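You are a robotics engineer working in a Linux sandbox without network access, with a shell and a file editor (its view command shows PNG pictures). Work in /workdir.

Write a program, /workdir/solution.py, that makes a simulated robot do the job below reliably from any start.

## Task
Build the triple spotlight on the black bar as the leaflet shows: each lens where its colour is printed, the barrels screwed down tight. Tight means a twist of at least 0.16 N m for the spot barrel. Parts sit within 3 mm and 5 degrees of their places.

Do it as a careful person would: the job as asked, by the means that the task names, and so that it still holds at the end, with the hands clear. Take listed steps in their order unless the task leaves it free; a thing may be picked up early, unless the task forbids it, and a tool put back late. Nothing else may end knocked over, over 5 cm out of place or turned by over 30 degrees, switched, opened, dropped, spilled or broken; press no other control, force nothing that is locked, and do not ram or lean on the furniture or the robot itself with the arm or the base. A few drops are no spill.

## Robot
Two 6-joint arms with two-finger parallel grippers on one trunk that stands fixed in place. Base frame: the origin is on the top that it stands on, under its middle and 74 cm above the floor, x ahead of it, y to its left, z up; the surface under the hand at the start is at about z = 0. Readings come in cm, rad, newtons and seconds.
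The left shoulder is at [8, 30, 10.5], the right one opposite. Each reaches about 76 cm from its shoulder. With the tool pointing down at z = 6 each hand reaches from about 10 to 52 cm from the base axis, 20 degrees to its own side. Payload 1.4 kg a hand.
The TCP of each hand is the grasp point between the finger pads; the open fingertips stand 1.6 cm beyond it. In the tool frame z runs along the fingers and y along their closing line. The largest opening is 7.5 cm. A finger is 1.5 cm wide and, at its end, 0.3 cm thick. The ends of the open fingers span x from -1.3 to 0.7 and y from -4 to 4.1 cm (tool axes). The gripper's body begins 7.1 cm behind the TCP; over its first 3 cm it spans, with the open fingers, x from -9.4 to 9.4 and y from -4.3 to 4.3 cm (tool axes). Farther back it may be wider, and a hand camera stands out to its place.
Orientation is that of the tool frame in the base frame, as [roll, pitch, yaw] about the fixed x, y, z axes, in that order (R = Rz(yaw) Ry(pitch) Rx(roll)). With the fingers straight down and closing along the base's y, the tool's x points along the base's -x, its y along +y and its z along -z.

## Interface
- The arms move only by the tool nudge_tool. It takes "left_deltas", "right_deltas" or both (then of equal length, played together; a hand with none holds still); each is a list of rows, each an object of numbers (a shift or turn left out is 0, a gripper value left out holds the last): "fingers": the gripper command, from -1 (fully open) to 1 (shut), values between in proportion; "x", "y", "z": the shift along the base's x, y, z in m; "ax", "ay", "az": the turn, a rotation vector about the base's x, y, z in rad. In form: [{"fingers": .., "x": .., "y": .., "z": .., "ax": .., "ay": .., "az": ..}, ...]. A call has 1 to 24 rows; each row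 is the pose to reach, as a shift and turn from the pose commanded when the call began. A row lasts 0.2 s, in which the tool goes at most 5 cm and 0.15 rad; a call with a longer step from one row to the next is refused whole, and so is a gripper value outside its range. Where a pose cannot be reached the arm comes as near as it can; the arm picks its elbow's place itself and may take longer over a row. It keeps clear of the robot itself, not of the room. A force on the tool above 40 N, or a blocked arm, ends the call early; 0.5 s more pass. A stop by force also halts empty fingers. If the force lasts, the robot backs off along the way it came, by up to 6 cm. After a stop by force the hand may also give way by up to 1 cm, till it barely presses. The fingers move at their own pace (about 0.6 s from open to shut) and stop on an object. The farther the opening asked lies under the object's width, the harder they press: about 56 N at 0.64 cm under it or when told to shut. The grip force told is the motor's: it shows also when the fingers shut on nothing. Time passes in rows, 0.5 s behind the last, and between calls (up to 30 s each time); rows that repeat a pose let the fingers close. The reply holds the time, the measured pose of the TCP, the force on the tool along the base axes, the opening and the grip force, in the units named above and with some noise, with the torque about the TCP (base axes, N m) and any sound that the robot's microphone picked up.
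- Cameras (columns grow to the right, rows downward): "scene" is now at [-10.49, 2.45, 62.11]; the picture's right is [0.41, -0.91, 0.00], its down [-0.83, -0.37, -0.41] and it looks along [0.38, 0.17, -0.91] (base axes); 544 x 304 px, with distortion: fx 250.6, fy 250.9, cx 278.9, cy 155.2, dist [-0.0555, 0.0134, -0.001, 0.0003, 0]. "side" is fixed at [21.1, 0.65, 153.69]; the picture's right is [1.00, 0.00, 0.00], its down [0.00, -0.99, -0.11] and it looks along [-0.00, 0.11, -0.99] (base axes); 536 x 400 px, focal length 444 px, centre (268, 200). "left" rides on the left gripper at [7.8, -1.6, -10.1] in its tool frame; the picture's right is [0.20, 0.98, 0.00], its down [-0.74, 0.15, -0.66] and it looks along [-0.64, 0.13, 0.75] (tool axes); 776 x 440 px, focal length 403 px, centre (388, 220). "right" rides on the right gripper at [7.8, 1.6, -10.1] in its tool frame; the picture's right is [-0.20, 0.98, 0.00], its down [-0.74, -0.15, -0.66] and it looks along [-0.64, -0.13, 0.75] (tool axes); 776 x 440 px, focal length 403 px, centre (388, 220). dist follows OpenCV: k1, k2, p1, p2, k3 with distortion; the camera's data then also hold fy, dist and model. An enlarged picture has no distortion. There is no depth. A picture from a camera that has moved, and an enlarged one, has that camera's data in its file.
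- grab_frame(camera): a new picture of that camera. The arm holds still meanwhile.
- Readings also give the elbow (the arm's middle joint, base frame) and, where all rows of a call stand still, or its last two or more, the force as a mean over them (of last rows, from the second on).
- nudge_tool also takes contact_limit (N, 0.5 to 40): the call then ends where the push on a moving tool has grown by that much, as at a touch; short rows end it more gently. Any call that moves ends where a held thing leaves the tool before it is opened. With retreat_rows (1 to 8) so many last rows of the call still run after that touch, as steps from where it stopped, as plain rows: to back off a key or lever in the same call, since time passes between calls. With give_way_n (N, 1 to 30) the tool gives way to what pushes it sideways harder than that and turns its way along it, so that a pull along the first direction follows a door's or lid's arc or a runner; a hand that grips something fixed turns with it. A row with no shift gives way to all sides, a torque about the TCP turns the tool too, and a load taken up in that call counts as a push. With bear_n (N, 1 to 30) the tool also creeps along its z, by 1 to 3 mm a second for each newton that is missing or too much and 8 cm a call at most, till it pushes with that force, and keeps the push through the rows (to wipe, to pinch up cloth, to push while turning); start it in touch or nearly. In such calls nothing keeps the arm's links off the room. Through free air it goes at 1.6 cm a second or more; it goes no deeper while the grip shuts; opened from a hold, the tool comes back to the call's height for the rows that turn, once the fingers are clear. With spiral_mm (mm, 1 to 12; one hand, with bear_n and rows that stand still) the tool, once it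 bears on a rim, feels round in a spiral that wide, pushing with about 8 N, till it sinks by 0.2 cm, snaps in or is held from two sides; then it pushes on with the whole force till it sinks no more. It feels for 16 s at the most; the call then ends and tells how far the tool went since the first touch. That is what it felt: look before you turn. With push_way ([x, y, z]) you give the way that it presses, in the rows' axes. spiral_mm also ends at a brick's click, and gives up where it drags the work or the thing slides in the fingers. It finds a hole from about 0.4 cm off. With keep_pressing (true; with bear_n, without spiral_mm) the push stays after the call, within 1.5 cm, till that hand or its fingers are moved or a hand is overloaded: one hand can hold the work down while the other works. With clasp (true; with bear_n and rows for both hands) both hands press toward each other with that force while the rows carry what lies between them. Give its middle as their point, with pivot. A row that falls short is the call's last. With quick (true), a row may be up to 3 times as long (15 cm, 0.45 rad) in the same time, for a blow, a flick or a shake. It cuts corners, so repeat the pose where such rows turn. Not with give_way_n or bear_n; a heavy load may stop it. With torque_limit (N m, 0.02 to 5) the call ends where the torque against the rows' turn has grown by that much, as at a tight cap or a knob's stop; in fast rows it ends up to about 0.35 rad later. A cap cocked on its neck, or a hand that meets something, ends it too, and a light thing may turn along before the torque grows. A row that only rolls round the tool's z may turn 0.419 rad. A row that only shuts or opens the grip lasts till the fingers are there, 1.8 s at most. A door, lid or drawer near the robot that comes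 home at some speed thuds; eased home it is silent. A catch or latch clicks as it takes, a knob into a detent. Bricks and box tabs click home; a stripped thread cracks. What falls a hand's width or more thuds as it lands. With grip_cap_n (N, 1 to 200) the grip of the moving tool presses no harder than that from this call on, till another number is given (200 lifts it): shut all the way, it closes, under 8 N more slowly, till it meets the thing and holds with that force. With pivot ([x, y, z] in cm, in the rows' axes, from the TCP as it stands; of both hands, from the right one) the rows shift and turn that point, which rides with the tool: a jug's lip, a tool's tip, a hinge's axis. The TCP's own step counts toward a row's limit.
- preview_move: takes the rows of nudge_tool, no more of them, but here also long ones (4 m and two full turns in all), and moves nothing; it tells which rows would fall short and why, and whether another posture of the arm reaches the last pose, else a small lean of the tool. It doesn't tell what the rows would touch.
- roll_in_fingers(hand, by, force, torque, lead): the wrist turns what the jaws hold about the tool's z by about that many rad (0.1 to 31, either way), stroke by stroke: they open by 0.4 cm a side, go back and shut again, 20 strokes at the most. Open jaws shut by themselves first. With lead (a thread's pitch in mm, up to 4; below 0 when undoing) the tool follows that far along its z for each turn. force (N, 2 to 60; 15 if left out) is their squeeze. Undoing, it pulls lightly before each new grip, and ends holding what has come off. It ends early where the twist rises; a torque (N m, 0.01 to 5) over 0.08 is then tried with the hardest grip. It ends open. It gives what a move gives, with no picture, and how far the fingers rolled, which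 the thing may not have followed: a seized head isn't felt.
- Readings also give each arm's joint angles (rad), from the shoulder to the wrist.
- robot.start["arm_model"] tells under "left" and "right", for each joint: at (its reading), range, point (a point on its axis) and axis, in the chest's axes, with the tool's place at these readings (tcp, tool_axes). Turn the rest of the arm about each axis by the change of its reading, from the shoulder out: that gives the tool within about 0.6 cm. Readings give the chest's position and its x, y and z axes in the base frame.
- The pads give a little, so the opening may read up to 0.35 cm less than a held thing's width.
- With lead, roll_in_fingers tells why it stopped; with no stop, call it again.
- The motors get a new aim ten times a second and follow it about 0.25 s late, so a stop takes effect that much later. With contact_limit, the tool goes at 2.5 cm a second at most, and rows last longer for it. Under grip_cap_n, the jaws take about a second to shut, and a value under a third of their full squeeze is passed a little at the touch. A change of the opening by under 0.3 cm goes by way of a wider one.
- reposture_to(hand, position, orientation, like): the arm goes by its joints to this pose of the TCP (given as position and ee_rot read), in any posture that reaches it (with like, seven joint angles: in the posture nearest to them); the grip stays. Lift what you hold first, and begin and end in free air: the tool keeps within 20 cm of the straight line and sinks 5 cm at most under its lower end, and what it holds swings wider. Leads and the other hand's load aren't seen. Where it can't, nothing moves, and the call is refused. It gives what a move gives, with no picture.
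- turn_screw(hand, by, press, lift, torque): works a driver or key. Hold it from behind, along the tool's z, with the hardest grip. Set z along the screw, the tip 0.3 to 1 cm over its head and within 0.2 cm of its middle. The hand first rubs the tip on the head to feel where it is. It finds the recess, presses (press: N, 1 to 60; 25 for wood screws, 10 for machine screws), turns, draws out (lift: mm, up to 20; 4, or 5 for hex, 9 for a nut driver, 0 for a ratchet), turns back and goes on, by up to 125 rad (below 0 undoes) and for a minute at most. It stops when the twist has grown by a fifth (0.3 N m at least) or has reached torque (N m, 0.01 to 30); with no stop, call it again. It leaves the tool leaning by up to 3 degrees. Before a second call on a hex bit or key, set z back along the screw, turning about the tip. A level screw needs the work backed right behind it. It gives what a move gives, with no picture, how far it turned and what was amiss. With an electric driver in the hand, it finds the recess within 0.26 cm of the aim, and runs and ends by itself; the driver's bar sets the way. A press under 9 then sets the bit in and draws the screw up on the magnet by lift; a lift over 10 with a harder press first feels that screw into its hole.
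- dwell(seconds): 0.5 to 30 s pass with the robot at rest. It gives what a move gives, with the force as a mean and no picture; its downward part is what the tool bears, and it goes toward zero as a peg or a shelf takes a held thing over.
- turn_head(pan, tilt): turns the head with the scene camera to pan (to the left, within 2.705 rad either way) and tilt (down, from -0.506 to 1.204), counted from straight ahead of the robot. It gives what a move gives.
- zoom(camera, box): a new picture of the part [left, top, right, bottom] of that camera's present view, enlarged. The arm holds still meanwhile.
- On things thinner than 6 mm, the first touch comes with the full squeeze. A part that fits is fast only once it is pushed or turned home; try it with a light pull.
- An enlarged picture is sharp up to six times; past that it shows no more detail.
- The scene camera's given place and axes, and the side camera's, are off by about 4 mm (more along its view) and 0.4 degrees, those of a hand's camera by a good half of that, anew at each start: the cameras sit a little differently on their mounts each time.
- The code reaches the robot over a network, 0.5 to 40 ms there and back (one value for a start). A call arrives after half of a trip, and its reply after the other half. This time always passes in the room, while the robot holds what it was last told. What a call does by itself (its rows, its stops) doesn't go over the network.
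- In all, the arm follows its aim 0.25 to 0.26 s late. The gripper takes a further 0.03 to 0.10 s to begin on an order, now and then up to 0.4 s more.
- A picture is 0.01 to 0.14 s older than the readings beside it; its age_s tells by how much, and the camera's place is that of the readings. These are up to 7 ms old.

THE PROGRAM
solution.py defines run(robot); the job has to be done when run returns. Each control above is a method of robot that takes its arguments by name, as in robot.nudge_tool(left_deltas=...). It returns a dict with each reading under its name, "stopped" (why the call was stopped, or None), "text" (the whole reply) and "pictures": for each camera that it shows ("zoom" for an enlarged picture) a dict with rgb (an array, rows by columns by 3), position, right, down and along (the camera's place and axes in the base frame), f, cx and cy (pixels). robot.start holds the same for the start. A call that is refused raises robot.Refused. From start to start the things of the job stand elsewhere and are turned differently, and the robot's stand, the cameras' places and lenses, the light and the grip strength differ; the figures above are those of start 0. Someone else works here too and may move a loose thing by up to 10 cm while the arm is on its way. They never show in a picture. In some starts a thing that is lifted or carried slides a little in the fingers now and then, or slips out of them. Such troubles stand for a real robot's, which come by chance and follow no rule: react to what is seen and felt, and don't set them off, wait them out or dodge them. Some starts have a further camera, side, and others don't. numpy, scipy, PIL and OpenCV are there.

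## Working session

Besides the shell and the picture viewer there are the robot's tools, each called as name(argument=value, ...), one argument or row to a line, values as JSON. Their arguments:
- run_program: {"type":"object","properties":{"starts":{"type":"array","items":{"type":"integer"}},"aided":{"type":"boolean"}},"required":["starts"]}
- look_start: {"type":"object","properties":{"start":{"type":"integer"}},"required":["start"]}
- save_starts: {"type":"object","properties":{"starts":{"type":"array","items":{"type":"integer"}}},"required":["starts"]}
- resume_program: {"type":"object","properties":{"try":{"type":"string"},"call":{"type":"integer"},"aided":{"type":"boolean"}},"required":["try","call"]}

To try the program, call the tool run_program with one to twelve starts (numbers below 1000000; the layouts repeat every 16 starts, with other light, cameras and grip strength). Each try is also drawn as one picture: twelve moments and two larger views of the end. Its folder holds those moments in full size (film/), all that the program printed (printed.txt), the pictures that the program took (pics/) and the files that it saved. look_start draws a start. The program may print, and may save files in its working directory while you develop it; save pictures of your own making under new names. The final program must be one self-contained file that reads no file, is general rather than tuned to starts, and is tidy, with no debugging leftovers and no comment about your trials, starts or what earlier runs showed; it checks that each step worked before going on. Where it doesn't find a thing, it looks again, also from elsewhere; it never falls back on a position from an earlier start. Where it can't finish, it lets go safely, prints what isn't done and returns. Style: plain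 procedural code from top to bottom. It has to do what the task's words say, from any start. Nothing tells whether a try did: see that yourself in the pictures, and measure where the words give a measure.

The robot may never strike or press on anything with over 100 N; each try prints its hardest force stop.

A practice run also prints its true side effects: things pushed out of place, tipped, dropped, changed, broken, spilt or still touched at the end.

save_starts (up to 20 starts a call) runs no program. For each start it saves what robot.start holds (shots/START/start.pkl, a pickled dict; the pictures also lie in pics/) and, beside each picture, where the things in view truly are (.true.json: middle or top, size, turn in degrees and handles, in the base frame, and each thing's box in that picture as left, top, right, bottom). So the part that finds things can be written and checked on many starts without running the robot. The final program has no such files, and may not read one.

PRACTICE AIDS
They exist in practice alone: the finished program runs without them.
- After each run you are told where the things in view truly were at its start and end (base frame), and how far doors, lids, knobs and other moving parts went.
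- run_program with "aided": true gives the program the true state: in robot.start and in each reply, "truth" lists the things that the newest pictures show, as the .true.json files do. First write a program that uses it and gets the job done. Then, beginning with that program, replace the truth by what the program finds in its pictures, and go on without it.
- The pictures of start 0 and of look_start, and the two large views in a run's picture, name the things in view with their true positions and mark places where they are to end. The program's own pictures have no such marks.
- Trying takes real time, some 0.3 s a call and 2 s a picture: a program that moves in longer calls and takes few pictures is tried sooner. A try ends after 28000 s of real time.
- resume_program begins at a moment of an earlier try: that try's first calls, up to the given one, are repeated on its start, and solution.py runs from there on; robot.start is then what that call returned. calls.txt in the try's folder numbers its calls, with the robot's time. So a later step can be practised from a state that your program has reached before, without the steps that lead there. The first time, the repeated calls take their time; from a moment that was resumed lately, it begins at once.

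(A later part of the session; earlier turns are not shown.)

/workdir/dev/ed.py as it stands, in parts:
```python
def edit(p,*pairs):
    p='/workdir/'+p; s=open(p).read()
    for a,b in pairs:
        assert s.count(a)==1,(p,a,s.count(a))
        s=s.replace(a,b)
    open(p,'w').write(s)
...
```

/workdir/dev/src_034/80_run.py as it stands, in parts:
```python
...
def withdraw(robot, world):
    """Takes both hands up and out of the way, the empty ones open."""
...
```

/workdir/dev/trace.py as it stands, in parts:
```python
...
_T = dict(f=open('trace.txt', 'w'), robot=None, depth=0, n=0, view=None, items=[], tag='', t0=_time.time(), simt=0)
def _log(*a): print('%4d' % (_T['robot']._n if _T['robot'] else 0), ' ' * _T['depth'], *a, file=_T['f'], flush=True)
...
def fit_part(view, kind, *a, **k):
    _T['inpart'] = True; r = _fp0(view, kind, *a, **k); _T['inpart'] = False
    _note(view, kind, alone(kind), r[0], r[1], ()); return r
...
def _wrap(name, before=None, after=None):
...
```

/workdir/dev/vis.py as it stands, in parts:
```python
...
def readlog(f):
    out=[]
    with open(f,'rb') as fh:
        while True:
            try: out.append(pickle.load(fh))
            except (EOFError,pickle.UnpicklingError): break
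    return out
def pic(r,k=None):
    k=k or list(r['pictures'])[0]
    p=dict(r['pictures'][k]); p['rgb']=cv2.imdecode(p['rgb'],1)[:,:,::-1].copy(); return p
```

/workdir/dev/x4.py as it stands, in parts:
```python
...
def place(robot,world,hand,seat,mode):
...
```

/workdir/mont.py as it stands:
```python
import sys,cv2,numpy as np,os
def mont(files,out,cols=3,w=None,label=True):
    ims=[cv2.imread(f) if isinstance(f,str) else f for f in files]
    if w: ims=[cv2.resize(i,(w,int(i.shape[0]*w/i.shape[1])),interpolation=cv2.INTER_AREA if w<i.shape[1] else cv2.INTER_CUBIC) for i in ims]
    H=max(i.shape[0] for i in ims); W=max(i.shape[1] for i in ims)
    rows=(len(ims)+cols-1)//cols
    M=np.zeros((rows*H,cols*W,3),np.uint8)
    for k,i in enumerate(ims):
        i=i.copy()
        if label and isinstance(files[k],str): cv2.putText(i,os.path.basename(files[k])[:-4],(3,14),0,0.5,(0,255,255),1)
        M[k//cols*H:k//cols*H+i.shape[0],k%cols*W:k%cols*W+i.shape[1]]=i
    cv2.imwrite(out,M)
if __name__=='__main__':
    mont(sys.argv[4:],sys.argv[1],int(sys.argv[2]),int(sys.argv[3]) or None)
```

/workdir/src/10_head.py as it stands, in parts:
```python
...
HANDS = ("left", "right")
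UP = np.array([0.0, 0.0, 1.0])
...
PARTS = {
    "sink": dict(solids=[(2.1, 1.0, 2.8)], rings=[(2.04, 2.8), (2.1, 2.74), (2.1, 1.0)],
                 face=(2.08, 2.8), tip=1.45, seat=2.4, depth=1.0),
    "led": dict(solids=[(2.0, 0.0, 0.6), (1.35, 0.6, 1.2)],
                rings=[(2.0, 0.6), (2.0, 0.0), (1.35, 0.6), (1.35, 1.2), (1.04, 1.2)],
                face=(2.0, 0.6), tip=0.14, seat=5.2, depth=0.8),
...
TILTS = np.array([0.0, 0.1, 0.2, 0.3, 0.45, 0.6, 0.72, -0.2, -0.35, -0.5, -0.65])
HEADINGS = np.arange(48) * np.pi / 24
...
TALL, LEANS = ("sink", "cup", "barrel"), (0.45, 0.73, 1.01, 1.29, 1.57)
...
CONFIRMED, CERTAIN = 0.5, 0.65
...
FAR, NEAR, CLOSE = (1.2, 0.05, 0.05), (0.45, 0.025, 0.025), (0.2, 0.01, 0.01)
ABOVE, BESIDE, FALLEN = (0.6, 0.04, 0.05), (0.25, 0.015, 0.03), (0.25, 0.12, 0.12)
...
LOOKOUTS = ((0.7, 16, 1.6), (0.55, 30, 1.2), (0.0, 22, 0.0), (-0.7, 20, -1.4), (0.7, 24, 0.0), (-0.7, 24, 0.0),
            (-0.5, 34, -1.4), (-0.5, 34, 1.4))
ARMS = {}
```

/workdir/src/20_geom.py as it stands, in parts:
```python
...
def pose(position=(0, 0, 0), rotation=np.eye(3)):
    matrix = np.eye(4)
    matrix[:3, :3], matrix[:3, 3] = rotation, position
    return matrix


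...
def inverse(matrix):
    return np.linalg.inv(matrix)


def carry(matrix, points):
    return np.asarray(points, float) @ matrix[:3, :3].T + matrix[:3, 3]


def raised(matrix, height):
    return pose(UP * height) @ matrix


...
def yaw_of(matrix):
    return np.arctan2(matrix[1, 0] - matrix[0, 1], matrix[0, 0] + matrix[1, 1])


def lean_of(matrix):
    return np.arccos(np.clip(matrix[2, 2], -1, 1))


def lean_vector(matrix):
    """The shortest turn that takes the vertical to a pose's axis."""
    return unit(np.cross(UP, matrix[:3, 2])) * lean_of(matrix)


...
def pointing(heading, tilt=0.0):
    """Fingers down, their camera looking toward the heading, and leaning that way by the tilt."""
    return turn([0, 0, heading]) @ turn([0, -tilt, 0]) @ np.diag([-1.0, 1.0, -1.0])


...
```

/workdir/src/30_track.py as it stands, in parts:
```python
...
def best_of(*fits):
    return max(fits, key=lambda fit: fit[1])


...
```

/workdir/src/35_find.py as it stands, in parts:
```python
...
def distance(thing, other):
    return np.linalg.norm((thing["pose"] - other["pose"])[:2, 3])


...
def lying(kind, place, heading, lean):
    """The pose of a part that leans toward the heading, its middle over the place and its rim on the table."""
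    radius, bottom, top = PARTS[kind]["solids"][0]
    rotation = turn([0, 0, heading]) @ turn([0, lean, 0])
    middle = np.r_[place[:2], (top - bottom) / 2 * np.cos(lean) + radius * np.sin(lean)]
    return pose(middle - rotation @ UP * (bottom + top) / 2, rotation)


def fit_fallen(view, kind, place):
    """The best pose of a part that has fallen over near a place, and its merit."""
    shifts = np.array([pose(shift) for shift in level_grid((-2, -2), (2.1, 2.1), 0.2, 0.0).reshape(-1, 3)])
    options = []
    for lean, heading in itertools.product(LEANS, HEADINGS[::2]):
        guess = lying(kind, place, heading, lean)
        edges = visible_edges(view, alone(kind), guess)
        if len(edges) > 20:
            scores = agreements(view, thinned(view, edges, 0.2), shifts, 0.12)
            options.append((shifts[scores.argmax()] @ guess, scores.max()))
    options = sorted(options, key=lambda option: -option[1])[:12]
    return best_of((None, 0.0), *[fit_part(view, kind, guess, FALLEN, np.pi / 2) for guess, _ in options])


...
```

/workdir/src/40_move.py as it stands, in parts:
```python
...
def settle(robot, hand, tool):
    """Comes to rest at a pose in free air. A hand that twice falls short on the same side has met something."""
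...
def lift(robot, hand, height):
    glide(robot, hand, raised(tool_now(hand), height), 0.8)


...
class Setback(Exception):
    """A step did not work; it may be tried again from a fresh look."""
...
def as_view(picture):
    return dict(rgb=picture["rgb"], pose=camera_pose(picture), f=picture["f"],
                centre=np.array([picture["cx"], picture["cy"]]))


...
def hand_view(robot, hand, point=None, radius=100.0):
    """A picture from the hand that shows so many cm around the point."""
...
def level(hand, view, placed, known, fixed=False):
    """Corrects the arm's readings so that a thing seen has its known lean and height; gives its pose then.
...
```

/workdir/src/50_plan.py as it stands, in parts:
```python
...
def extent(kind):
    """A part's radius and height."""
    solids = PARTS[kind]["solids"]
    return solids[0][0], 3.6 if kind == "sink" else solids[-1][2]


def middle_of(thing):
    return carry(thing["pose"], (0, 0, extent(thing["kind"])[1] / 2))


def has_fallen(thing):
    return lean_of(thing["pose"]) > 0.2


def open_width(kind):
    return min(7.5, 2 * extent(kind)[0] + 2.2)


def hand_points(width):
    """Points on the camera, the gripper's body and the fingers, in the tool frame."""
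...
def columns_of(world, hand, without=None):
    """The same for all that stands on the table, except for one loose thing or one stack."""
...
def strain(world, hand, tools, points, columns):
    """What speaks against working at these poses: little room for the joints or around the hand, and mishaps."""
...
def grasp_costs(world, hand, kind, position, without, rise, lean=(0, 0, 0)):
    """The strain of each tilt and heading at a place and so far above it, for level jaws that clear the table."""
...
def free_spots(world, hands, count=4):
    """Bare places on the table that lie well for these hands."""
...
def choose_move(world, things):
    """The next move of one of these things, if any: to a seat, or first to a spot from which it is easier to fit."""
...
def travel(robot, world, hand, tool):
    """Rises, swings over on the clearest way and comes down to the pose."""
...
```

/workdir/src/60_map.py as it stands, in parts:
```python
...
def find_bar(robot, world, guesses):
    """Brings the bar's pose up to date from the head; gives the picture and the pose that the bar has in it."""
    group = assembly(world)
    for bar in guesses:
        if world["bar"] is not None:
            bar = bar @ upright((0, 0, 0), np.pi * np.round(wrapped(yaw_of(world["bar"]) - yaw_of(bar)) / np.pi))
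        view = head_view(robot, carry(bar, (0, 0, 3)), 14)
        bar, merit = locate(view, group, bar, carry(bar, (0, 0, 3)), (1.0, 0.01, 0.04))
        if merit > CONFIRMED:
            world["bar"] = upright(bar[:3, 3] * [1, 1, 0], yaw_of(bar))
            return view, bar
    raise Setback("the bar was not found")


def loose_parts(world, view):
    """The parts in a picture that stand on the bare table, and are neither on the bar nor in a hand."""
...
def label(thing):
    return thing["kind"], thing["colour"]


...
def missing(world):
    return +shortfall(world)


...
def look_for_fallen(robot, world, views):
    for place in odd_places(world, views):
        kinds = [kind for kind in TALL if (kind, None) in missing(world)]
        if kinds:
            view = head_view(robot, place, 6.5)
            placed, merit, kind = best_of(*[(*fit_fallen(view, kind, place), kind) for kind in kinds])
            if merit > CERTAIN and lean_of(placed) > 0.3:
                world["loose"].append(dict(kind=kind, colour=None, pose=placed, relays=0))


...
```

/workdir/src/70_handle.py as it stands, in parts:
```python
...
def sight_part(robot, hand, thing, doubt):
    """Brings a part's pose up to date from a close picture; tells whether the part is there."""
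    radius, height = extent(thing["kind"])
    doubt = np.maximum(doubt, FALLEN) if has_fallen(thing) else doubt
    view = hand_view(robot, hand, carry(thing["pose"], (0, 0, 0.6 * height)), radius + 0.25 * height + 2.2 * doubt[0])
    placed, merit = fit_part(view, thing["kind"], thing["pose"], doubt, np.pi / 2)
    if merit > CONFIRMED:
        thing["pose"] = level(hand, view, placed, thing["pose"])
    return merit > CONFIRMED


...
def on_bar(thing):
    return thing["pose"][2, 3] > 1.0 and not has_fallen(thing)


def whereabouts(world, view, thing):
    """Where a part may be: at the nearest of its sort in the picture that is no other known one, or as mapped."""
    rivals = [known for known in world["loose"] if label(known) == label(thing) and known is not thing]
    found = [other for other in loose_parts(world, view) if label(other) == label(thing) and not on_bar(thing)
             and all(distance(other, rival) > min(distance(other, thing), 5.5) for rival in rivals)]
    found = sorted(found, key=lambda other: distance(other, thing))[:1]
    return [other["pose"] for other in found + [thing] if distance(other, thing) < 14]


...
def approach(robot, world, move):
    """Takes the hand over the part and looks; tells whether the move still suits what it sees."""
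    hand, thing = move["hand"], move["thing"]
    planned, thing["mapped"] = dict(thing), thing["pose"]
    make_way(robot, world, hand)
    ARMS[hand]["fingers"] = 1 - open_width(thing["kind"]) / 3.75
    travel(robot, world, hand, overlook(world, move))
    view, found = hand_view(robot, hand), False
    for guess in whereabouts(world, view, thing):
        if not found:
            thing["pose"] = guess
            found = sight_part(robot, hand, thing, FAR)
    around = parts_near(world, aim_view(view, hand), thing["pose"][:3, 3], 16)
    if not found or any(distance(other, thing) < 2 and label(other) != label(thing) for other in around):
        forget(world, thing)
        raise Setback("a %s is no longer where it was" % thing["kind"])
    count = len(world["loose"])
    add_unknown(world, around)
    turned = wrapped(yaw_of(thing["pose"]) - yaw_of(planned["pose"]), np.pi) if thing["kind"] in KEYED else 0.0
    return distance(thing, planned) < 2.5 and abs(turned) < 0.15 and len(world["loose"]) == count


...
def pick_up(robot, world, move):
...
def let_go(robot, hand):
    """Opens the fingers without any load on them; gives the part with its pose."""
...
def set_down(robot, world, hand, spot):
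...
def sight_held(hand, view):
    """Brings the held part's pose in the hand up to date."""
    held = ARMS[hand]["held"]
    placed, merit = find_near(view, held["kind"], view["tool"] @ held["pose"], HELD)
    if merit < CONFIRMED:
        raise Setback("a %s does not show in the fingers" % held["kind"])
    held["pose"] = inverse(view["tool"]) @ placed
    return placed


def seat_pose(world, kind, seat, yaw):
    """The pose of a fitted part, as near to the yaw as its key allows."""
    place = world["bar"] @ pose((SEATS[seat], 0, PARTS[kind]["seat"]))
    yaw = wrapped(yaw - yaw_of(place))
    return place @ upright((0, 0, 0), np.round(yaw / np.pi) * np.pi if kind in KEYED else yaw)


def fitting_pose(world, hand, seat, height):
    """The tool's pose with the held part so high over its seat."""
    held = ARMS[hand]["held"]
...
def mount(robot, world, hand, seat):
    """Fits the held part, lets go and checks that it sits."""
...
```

```bash
cd /workdir; cut -c1-230 runs/035_start306/trace.txt; echo; cut -c1-230 runs/036_start300/trace.txt; ls runs/035_start306/o*.jpg runs/036_start300/o*.jpg | sed 's/.*\///' | tr '\n' ' '
```

```text
   8  calibrate_mount left True [fingers 0.99]
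  10  calibrate_mount right True [fingers 1.00]
  10  withdraw 
  20  survey 
  46  survey [bar 0.95,sink 0.53,sink 0.54,sink 0.68,sink 0.49,sink 0.39,sink 0.49,sink 0.59,sink 0.51,sink 0.45,sink 0.52,sink 0.51,sink 0.40] ['amber', 'white', 'blue'] [381.6   7.6  -0.    0.    0.   66.8] [('barrel', 14, -12),
  46  approach right ('sink', None) at [20.4 -4.3] seat 0 spot None cost 1.3 tilt 0.2 head 6.02->11.91  t=250 real=324
  50   sight_part False [sink 0.49] change [ 0.  0.  0.  0.  0. -0.] bias [0. 0. 0. 0. 0. 0.]
  51   sight_part True [sink 0.89] change [ -4.    7.9   5.   -0.   -0.2 -12.5] bias [-2.  -0.9  0.   0.   0.   1.3]
  51  approach False
  51  approach right ('sink', None) at [21.3 -3.9] seat 0 spot None cost 1.4 tilt 0.2 head 6.02->12.04  t=289 real=353
  54   sight_part True [barrel 0.86,sink 0.56,sink 0.51] change [  0.2  -0.9   0.   -0.   -0.  -79.4] bias [-2.  -0.8  0.   0.   0.  -0.2]
  54  approach False
  54  approach right ('sink', None) at [22.3 -4.2] seat 0 spot None cost 0.2 tilt 0 head 0.65->6.28  t=300 real=370
  57   sight_part False [barrel 0.85,sink 0.60,sink 0.42] change [ 0. -0. -0.  0.  0.  0.] bias [-2.  -0.8  0.   0.   0.  -0.2]
  57   !! approach a sink is no longer where it was []
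  57  withdraw 
  63  survey 
  89  survey [bar 0.94,sink 0.81,sink 0.49,sink 0.54,sink 0.50,sink 0.58,sink 0.54,sink 0.52,sink 0.39,sink 0.56,sink 0.64,sink 0.80,sink 0.52] ['amber', 'white', 'blue'] [381.6   7.6  -0.    0.    0.   66.8] [('barrel', 14, -12),
  89  approach right ('sink', None) at [20.1 -4.3] seat 0 spot None cost 1.9 tilt 0.3 head 6.02->12.04  t=323 real=451
  93   sight_part True [sink 0.85] change [-5.9  3.   2.5 -0.  -0.2  0.3] bias [ 1.6  0.7  0.   0.   0.  -0.9]
  93  approach True
  93  pick_up 
  95   sight_part True [barrel 0.85,sink 0.59,sink 0.83] change [-0.1  0.4  0.4 -0.  -0.  -0.2] bias [ 1.7  0.7  0.   0.   0.  -0.9]
  97   sight_part True [sink 0.91] change [0.1 0.1 0.1 0.  0.1 0.2] bias [ 1.6  0.7  0.   0.   0.  -1. ]
  99   sight_part True [sink 0.93] change [ 0.1  0.1  0.1 -0.  -0.1 -0. ] bias [ 1.7  0.7  0.   0.   0.  -1. ]
 100   sink_by 0.28 went 0.27 F [-0.3, 0.0, 1.4]
 101   grip True 4.09
 102  mount 
 104   measure [sink 0.89,bar 0.82] rel [12.8 -6.2 41.5  1.1 -1.9 -0.9] inhand [ 1.6 -0.2  0.7 -0.1  0.1 -0.1] bias [-0.2  1.5 -0.3 -9.1 -4.8 -3.4]
 106   measure [sink 0.88,bar 0.82] rel [-0.8  1.9 25.1 -0.1  0.6 -0.2] inhand [ 0.  -0.2  0.1 -0.1 -0.1  0. ] bias [-0.2  1.5 -0.8 -7.  -7.1 -3.6]
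 108   measure [sink 0.95,bar 0.95] rel [-0.5 -1.7 12.9 -0.8  0.7  0.3] inhand [ 0.   0.1 -0.1 -0.  -0.   0.1] bias [-0.2  1.4 -0.6 -7.5 -7.2 -2.8]
 110   measure [sink 0.93,bar 0.88] rel [-2.9 -0.1 14.3 -0.4  1.1 -0.1] inhand [-0.  -0.  -0.  -0.1  0.1 -0.1] bias [-0.2  1.4 -0.6 -7.3 -7.  -3. ]
 112   measure [sink 0.94,bar 0.89] rel [-1.1 -0.2 13.7 -0.4  0.6  0.2] inhand [ 0.   0.1 -0.   0.   0.   0. ] bias [-0.1  1.3 -0.5 -7.4 -7.1 -3.2]
 114   measure [sink 0.95,bar 0.95] rel [-0.  -0.9 13.1 -0.5  0.4 -0.2] inhand [-0.  0. -0. -0.  0. -0.] bias [-0.2  1.3 -0.5 -7.4 -7.2 -2.9]
 115   sink_by 0.96 went 1.11 F [0.8, 0.6, 0.8]
 116   measure [sink 0.94,bar 0.93] rel [-0.6 -0.8  3.  -0.2  0.9 -0.1] inhand [-0.  -0.2  0.1 -0.1  0.   0. ] bias [-0.1  1.3 -0.4 -7.7 -7.1 -3. ]
 117   sink_by 0.70 went 0.28 F [1.3, 1.6, 7.4]
 118   measure [sink 0.95,bar 0.92] rel [-0.5 -0.8  0.7 -0.1  0.9  0.3] inhand [ 0.   0.   0.   0.  -0.   0.1] bias [-0.1  1.3 -0.3 -7.8 -7.2 -2.7]
 121   inspect [sink 0.92,bar 0.83] [ 0.  -0.1  0.2  1.  -0.   0.7] bias [-0.4  1.3 -0.1 -8.  -6.6 -3.5]
 122  withdraw 
 128  end t=424 real=556

   8  calibrate_mount left True [fingers 0.99]
  10  calibrate_mount right True [fingers 1.00]
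  10  withdraw 
  20  survey 
  43  survey [bar 0.91] ['blue', 'white', 'amber'] [298.2  37.    0.    0.    0.   96.7] [('barrel', 13, -4), ('barrel', 27, -21), ('lens', 45, -15), ('barrel', 53, -26), ('lens', 42, -5), ('led', 15, 56), ('led', 26, 40), ('lens'
  43  approach left ('sink', None) at [64.8 39.1] seat 1 spot [20.  0.  0.] cost 12.2 tilt 0.72 head 5.89->11.39  t=224 real=267
  47   sight_part True [sink 0.88] change [-1.6 -9.4  0.   0.   0.  10.1] bias [-0.5 -2.2  0.   0.   0.   7.3]
  47  approach False
  47  approach left ('sink', None) at [65.3 38.3] seat 1 spot [20.  0.  0.] cost 13.0 tilt 0.72 head 6.02->11.39  t=257 real=294
  50   sight_part True [sink 0.90] change [-0.2 -0.9  0.   0.  -0.  -0.1] bias [-0.6 -2.2  0.   0.   0.   6.7]
  50  approach True
  50  pick_up 
  52   sight_part True [sink 0.92] change [ 1.8  2.5 -0.  -0.   0.   0.1] bias [-0.5 -2.1 -0.   0.   0.   6. ]
  54   sight_part True [sink 0.94] change [0.7 0.8 0.  0.  0.  0.1] bias [-0.6 -2.2  0.   0.   0.   6.1]
  56   sight_part True [sink 0.96] change [ 0.1 -0.1  0.  -0.  -0.  -0.1] bias [-0.6 -2.3  0.   0.   0.   5.8]
  58   sight_part True [sink 0.96] change [-0.   0.1  0.  -0.   0.   0. ] bias [-0.6 -2.3  0.   0.   0.   5.8]
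  60   sight_part True [sink 0.93] change [ 0.3 -0.   0.   0.  -0.  -0.1] bias [-0.7 -2.3  0.   0.   0.   5.7]
  61   sink_by 0.40 went 0.30 F [1.1, -1.4, 2.9]
  62   sink_by 0.10 went -0.04 F [0.3, -1.5, 2.3]
  63   grip True 4.1
  64  set_down 
  70   sink_by 0.50 went 0.47 F [0.2, -0.8, 1.2]
  71   sink_by 0.50 went 0.51 F [-0.8, 0.3, 1.5]
  72   sink_by 0.50 went 0.50 F [-0.7, 0.5, 2.1]
  73   sink_by 0.50 went 0.43 F [-0.5, -0.7, 1.8]
  74   sink_by 0.50 went 0.44 F [0.5, 0.2, 1.4]
  75   sink_by 0.50 went 0.08 F [-0.4, 0.1, 3.5]
  76   sink_by 0.50 went 0.02 F [-0.8, 1.4, 5.2]
  79  approach right ('sink', None) at [20.5 -0.8] seat 1 spot None cost 0.4 tilt 0 head 1.31->2.88  t=322 real=407
  85   sight_part True [barrel 0.86,sink 0.81] change [-2.6 -6.1  0.   0.  -0.  -1.4] bias [ 0.6  3.   0.   0.   0.  -2.2]
  85  approach True
  85  pick_up 
  87   sight_part True [sink 0.96] change [-4.4  0.3  0.   0.   0.   1.1] bias [ 0.3  3.5 -0.   0.   0.  -2. ]
  89   sight_part True [sink 0.94] change [-0.2  0.1 -0.   0.   0.  -0.1] bias [ 0.4  3.5 -0.   0.   0.  -2.1]
  90   sink_by 0.27 went 0.53 F [0.5, 0.3, 1.1]
  91   grip True 4.13
  92  mount 
  95   measure [sink 0.90,bar 0.87] rel [-4.7  3.  42.6  0.7 -0.4  3.7] inhand [-0.6  1.3 -0.  -0.2  0.2 -0.4] bias [ 0.1  3.5  4.1  0.9 -3.4 -6.2]
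  97   measure [sink 0.95,bar 0.84] rel [-3.2 -2.3 23.8  0.1 -0.4 -0.4] inhand [ 0.   0.  -0.1 -0.   0.  -0.1] bias [ 0.3  3.5  3.7  2.8 -5.1 -6.5]
  99   measure [sink 0.98,bar 0.82] rel [-1.1 -0.6 10.  -0.  -0.6  0.4] inhand [-0.  -0.1  0.1  0.  -0.  -0. ] bias [ 0.4  3.4  3.9  3.6 -5.3 -6.5]
 101   measure [sink 0.98,bar 0.85] rel [-0.4  1.3 11.1  0.6 -0.5  0.3] inhand [ 0.1  0.  -0.   0.  -0.   0.2] bias [ 0.3  3.6  3.8  3.5 -5.5 -5.9]
 103   measure [sink 0.99,bar 0.82] rel [-0.3  1.8  9.7  0.8 -0.3  1.1] inhand [ 0.   0.  -0.   0.  -0.   0.2] bias [ 0.3  3.8  3.9  3.6 -5.3 -5.9]
 105   measure [sink 0.98,bar 0.84] rel [-1.5  0.7 10.6  0.5  0.2  0.5] inhand [-0. -0.  0. -0.  0.  0.] bias [ 0.2  4.   4.1  3.6 -5.3 -5.7]
 106   sink_by 0.71 went 0.73 F [0.7, 0.6, 0.3]
 107   measure [sink 0.97,bar 0.84] rel [-0.4 -0.   3.8  0.2 -0.2  0.9] inhand [ 0.   0.  -0.   0.  -0.   0.2] bias [ 0.1  4.   4.1  4.1 -5.3 -5.7]
 108   sink_by 0.78 went 0.34 F [0.6, 2.4, 9.0]
 109   measure [sink 0.92,bar 0.85] rel [-0.5 -0.1  0.4 -0.1 -0.1  1.1] inhand [ 0.  0. -0.  0. -0.  0.] bias [ 0.1  4.1  4.2  3.9 -5.4 -5.7]
 112   inspect [sink 0.93,bar 0.80] [-1.9 -0.8  1.3  0.3  0.3  0.3] bias [-0.2  3.7  4.2  3.7 -6.  -5.5]
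 113  withdraw 
 120  end t=410 real=545
o0008.jpg o0010.jpg o0043.jpg o0046.jpg o0050.jpg o0051.jpg o0054.jpg o0057.jpg o0086.jpg o0089.jpg o0093.jpg o0095.jpg o0097.jpg o0099.jpg o0104.jpg o0106.jpg o0108.jpg o0110.jpg o0112.jpg o0114.jpg o0116.jpg o0118.jpg o0121.jpg o0008.jpg o0010.jpg o0043.jpg o0047.jpg o0050.jpg o0052.jpg o0054.jpg o0056.jpg o0058.jpg o0060.jpg o0068.jpg o0085.jpg o0087.jpg o0089.jpg o0095.jpg o0097.jpg o0099.jpg o0101.jpg o0103.jpg o0105.jpg o0107.jpg o0109.jpg o0112.jpg 
```

```bash
cd /workdir; P=runs/035_start306; python3 mont.py /tmp/a.png 3 520 $P/o0046.jpg $P/o0050.jpg $P/o0051.jpg $P/o0054.jpg $P/o0057.jpg $P/o0089.jpg $P/o0093.jpg $P/o0099.jpg $P/o0104.jpg; grep -h -A1 "^ *[0-9]*  approach [lr]" runs/033_*/trace.txt | grep sight_part | grep -o "[a-z]* 0\.[0-9]*\] change" | sort | awk '{print $1, substr($2,1,3)}' | uniq -c | tr '\n' ';'
```

```text
     10 barrel 0.8;     30 barrel 0.9;      4 cup 0.8;     39 cup 0.9;     10 led 0.8;     50 led 0.9;      5 lens 0.7;     18 lens 0.8;     21 lens 0.9;      1 sink 0.0;     12 sink 0.7;     23 sink 0.8;      8 sink 0.9;
```

View /tmp/a.png

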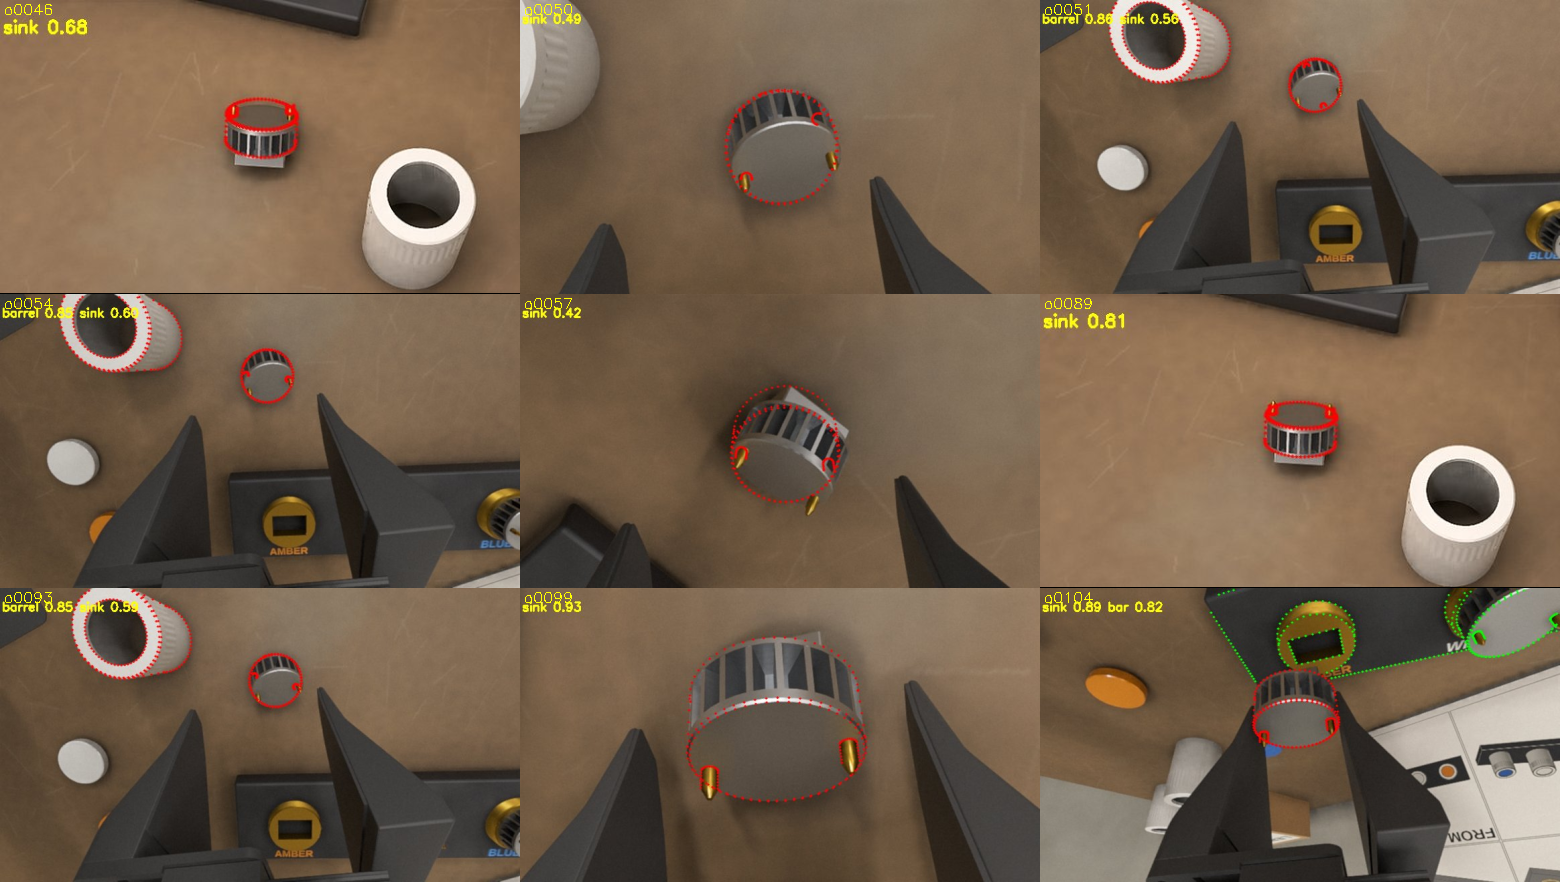

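```bash
cd /workdir/dev; python3 - <<'E'
from ed import *
edit('src/70_handle.py',
("""    \"\"\"Brings a part's pose up to date from a close picture; tells whether the part is there.\"\"\"
""","""    \"\"\"Brings a part's pose up to date from a close picture; gives the fit's merit, or 0 if the part is not there.\"\"\"
"""),
("""    if merit > CONFIRMED:
        thing["pose"] = level(hand, view, placed, thing["pose"])
    return merit > CONFIRMED
""","""    if merit < CONFIRMED:
        return 0.0
    thing["pose"] = level(hand, view, placed, thing["pose"])
    return merit


def sight_fallen(robot, hand, thing, least):
    \"\"\"The same for a part that may have fallen over, if it then fits the picture better than the given merit.\"\"\"
    view = hand_view(robot, hand, middle_of(thing), 6.0)
    placed, merit = fit_fallen(view, thing["kind"], middle_of(thing))
    if merit < least:
        return 0.0
    thing["pose"] = placed
    return merit
"""),
("""    found = [other for other in loose_parts(world, view) if label(other) == label(thing) and not on_bar(thing)
""","""    found = [] if on_bar(thing) or has_fallen(thing) else loose_parts(world, view)
    found = [other for other in found if label(other) == label(thing)
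"""),
("""    view, found = hand_view(robot, hand), False
    for guess in whereabouts(world, view, thing):
        if not found:
            thing["pose"] = guess
            found = sight_part(robot, hand, thing, FAR)
""","""    view, found = hand_view(robot, hand), 0.0
    for guess in whereabouts(world, view, thing):
        if not found:
            thing["pose"] = guess
            found = sight_part(robot, hand, thing, FAR)
    if thing["kind"] in TALL and not on_bar(thing) and (found < CERTAIN or has_fallen(thing)):
        found = sight_fallen(robot, hand, thing, max(CERTAIN, found + 0.1)) or found
"""),
("""    return distance(thing, planned) < 2.5 and abs(turned) < 0.15 and len(world["loose"]) == count
""","""    tipped = np.linalg.norm(lean_vector(thing["pose"]) - lean_vector(planned["pose"]))
    return distance(thing, planned) < 2.5 and max(abs(turned), tipped) < 0.15 and len(world["loose"]) == count
"""))
edit('src/35_find.py',
("""    options = sorted(options, key=lambda option: -option[1])[:12]
    return best_of((None, 0.0), *[fit_part(view, kind, guess, FALLEN, np.pi / 2) for guess, _ in options])
""","""    for count in (14, 4):
        options = sorted(options, key=lambda option: -option[1])[:count]
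        options = [fit_part(view, kind, guess, FALLEN, np.pi / 2) for guess, _ in options]
    return best_of((None, 0.0), *[(placed, merit) for placed, merit in options if lean_of(placed) > 0.3])
"""))
edit('src/60_map.py',("if merit > CERTAIN and lean_of(placed) > 0.3:","if merit > CONFIRMED:"))
E
cat >> trace.py <<'E'
_ff0 = fit_fallen
def fit_fallen(view, kind, place):
    keep = _T.get('confs', []); P, c = _ff0(view, kind, place); _T['confs'] = keep[:0]
    _log('fit_fallen', kind, place.round(1), '%.2f' % c, *(() if P is None else (carry(P, (0, 0, extent(kind)[1] / 2)), 'lean %.2f' % lean_of(P), 'toward %.2f' % np.arctan2(P[1, 2], P[0, 2]), 'yaw %.2f' % yaw_of(P))))
    return P, c
_wrap('odd_places', None, lambda r, *a: (np.round(r, 1).tolist(),))
E
cat > p37.py <<'E'


# ---- probe: lay a part down, then recover it
class _Done(BaseException): pass
_run1, _next1 = run, next_step
_P = dict(plan=None, tries=0)
def _topple(robot, world, kind, lean):
    best = []
    for thing, hand in itertools.product([t for t in world['loose'] if t['kind'] == kind], HANDS):
        costs = grasp_costs(world, hand, kind, thing['pose'][:3, 3], thing, 2.5)
        for i in (6, 5, 10):
            j = costs[i].argmin(); best.append((costs[i, j] + 0.3 * (i == 5), dict(thing=thing, hand=hand, tilt=TILTS[i], heading=HEADINGS[j], end_heading=HEADINGS[j], seat=0, spot=None, cost=costs[i, j])))
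    move = min(best, key=lambda b: b[0])[1]; hand = move['hand']
    approach(robot, world, move); pick_up(robot, world, move)
    held = ARMS[hand]['held']; pts, cols, opts = hand_points(open_width(kind)), columns_of(world, hand), []
    for spot, heading in itertools.product(free_spots(world, [hand], 3), HEADINGS):
        R = pointing(heading, move['tilt'] - np.sign(move['tilt']) * lean) @ held['pose'][:3, :3]
        radius, bottom, top = PARTS[kind]['solids'][0]; a = np.arccos(R[2, 2])
        part = pose(spot + UP * ((top - bottom) / 2 * np.cos(a) + radius * np.sin(a) + 1.0) - R @ UP * (top + bottom) / 2, R)
        tool = part @ inverse(held['pose']); tool = raised(tool, max(0, 1.5 - carry(tool, pts)[:, 2].min()))
        opts.append((strain(world, hand, (tool, raised(tool, 2.5)), pts, cols) + 1.5 * _P['rng'].random(), tool))
    tool = min(opts, key=lambda o: o[0])[1]
    travel(robot, world, hand, raised(tool, 4)); settle(robot, hand, tool); let_go(robot, hand); lift(robot, hand, 5)
    print('laid down', kind, 'lean %.2f' % lean, 'at', tool[:3, 3].round(1)); _P['tries'] = 0
    raise Setback('probe')
def next_step(robot, world):
    fallen = [t for t in world['loose'] if has_fallen(t)]
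    _P['tries'] += 1
    if fallen and _P['tries'] < 5:
        for _ in range(4):
            move = choose_move(world, fallen[:1])
            if move is None: print('no grasp for', label(fallen[0])); _P['tries'] = 9; return
            if approach(robot, world, move): break
        pick_up(robot, world, move)
        mount(robot, world, move['hand'], move['seat']) if move['spot'] is None else set_down(robot, world, move['hand'], move['spot'])
        print('recovered', label(fallen[0]), 'by', 'mount' if move['spot'] is None else 'set_down'); return
    print('missing', dict(missing(world)), 'fallen', len(fallen))
    if fallen or missing(world) or not _P['plan']: withdraw(robot, world); raise _Done()
    world['setbacks'] = 0
    _topple(robot, world, *_P['plan'].pop(0))
def run(robot):
    global LOOKOUTS
    rng = _P['rng'] = np.random.default_rng(int(robot.start['pictures']['scene']['rgb'].sum()))
    _P['plan'] = [('sink', rng.choice([0.9, 1.1, 1.37])), (rng.choice(['cup', 'barrel', 'barrel']).item(), 1.37)]
    try: _run1(robot)
    except _Done: print('probe done')
E
cd ..; ./build.sh dev/p37.py; python3 dev/lint.py 2>&1 | tail -5; awk 'length>120' src/*.py; cd dev; cat > f4.py <<'E'
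from off import *
import time
log=readlog('/workdir/runs/035_start306/log.pkl')
for n in (46,89,50,51,54,57,93,95,99):
    v=as_view(pic(log[n][2])); t0=time.time()
    T,m=fit_fallen(v,'sink',np.array([22.0,-4.6,2]))
    print(n,m,carry(T,(0,0,1.8)),lean_of(T),np.degrees(np.arctan2(T[1,2],T[0,2])),np.degrees(yaw_of(T)),time.time()-t0)
E
python3 f4.py
```

```text
2120 solution.py
unused set()
arity best_of 1670
46 0.8698903281409007 [21.25 -4.49  1.87] 0.7125430091387276 -11.072512164641472 76.8999403991188 10.31597375869751
89 0.8422543571959561 [21.21 -4.49  1.97] 1.4509852872624598 -10.146818100797482 82.90006039658535 10.459409713745117
50 0.8765953302334621 [22.08 -4.26  1.74] 0.683671716928857 -11.98224918080352 -100.92033719123559 17.15329909324646
51 0.8958783221666968 [22.08 -4.25  1.68] 0.6803054428290215 -12.210876213364735 79.1528653615274 16.991334915161133
54 0.8605108245909903 [22.09 -4.27  1.71] 0.6833267487449027 -12.131424606612134 79.58601351132876 15.834028959274292
57 0.7598250450351245 [22.51 -3.62  2.05] 0.6790828662796524 -13.36214255344151 -100.85574492992029 15.12050175666809
93 0.8716499015690197 [22.1  -4.26  1.75] 0.6843365156130196 -12.1180649860318 -100.71649036516875 16.01336646080017
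95 0.8407637281465429 [21.94 -4.26  1.81] 0.6854114121476079 -12.174997726535 -100.859335780263 15.348336219787598
99 0.9253466524896528 [21.9  -4.28  1.81] 0.685116313740875 -12.285295709725355 79.28382197330946 18.3411226272583
```

```bash
cd /workdir/dev; python3 - <<'E'
from ed import *
edit('src/70_handle.py',
("""    found = [] if on_bar(thing) or has_fallen(thing) else loose_parts(world, view)
    found = [other for other in found if label(other) == label(thing)
""","""    found = [other for other in loose_parts(world, view) if label(other) == label(thing) and not on_bar(thing)
"""),
("""    for guess in whereabouts(world, view, thing):
""","""    for guess in [] if has_fallen(thing) else whereabouts(world, view, thing):
"""),
("""    if thing["kind"] in TALL and not on_bar(thing) and (found < CERTAIN or has_fallen(thing)):
""","""    if found < CERTAIN and thing["kind"] in TALL and not on_bar(thing):
"""),
("""    view = hand_view(robot, hand, middle_of(thing), 6.0)
    placed, merit = fit_fallen(view, thing["kind"], middle_of(thing))
    if merit < least:
        return 0.0
    thing["pose"] = placed
""","""    kind, place = thing["kind"], middle_of(thing)
    view = hand_view(robot, hand, place, 6.0)
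    placed, merit = fit_fallen(view, kind, place)
    if merit < least:
        return 0.0
    thing["pose"] = level(hand, view, placed, lying(kind, place, 0.0, lean_of(placed)))
"""))
edit('dev/p37.py',("    global LOOKOUTS\n",""))
E
cd ..; ./build.sh dev/p37.py
```

```text
2119 solution.py
```

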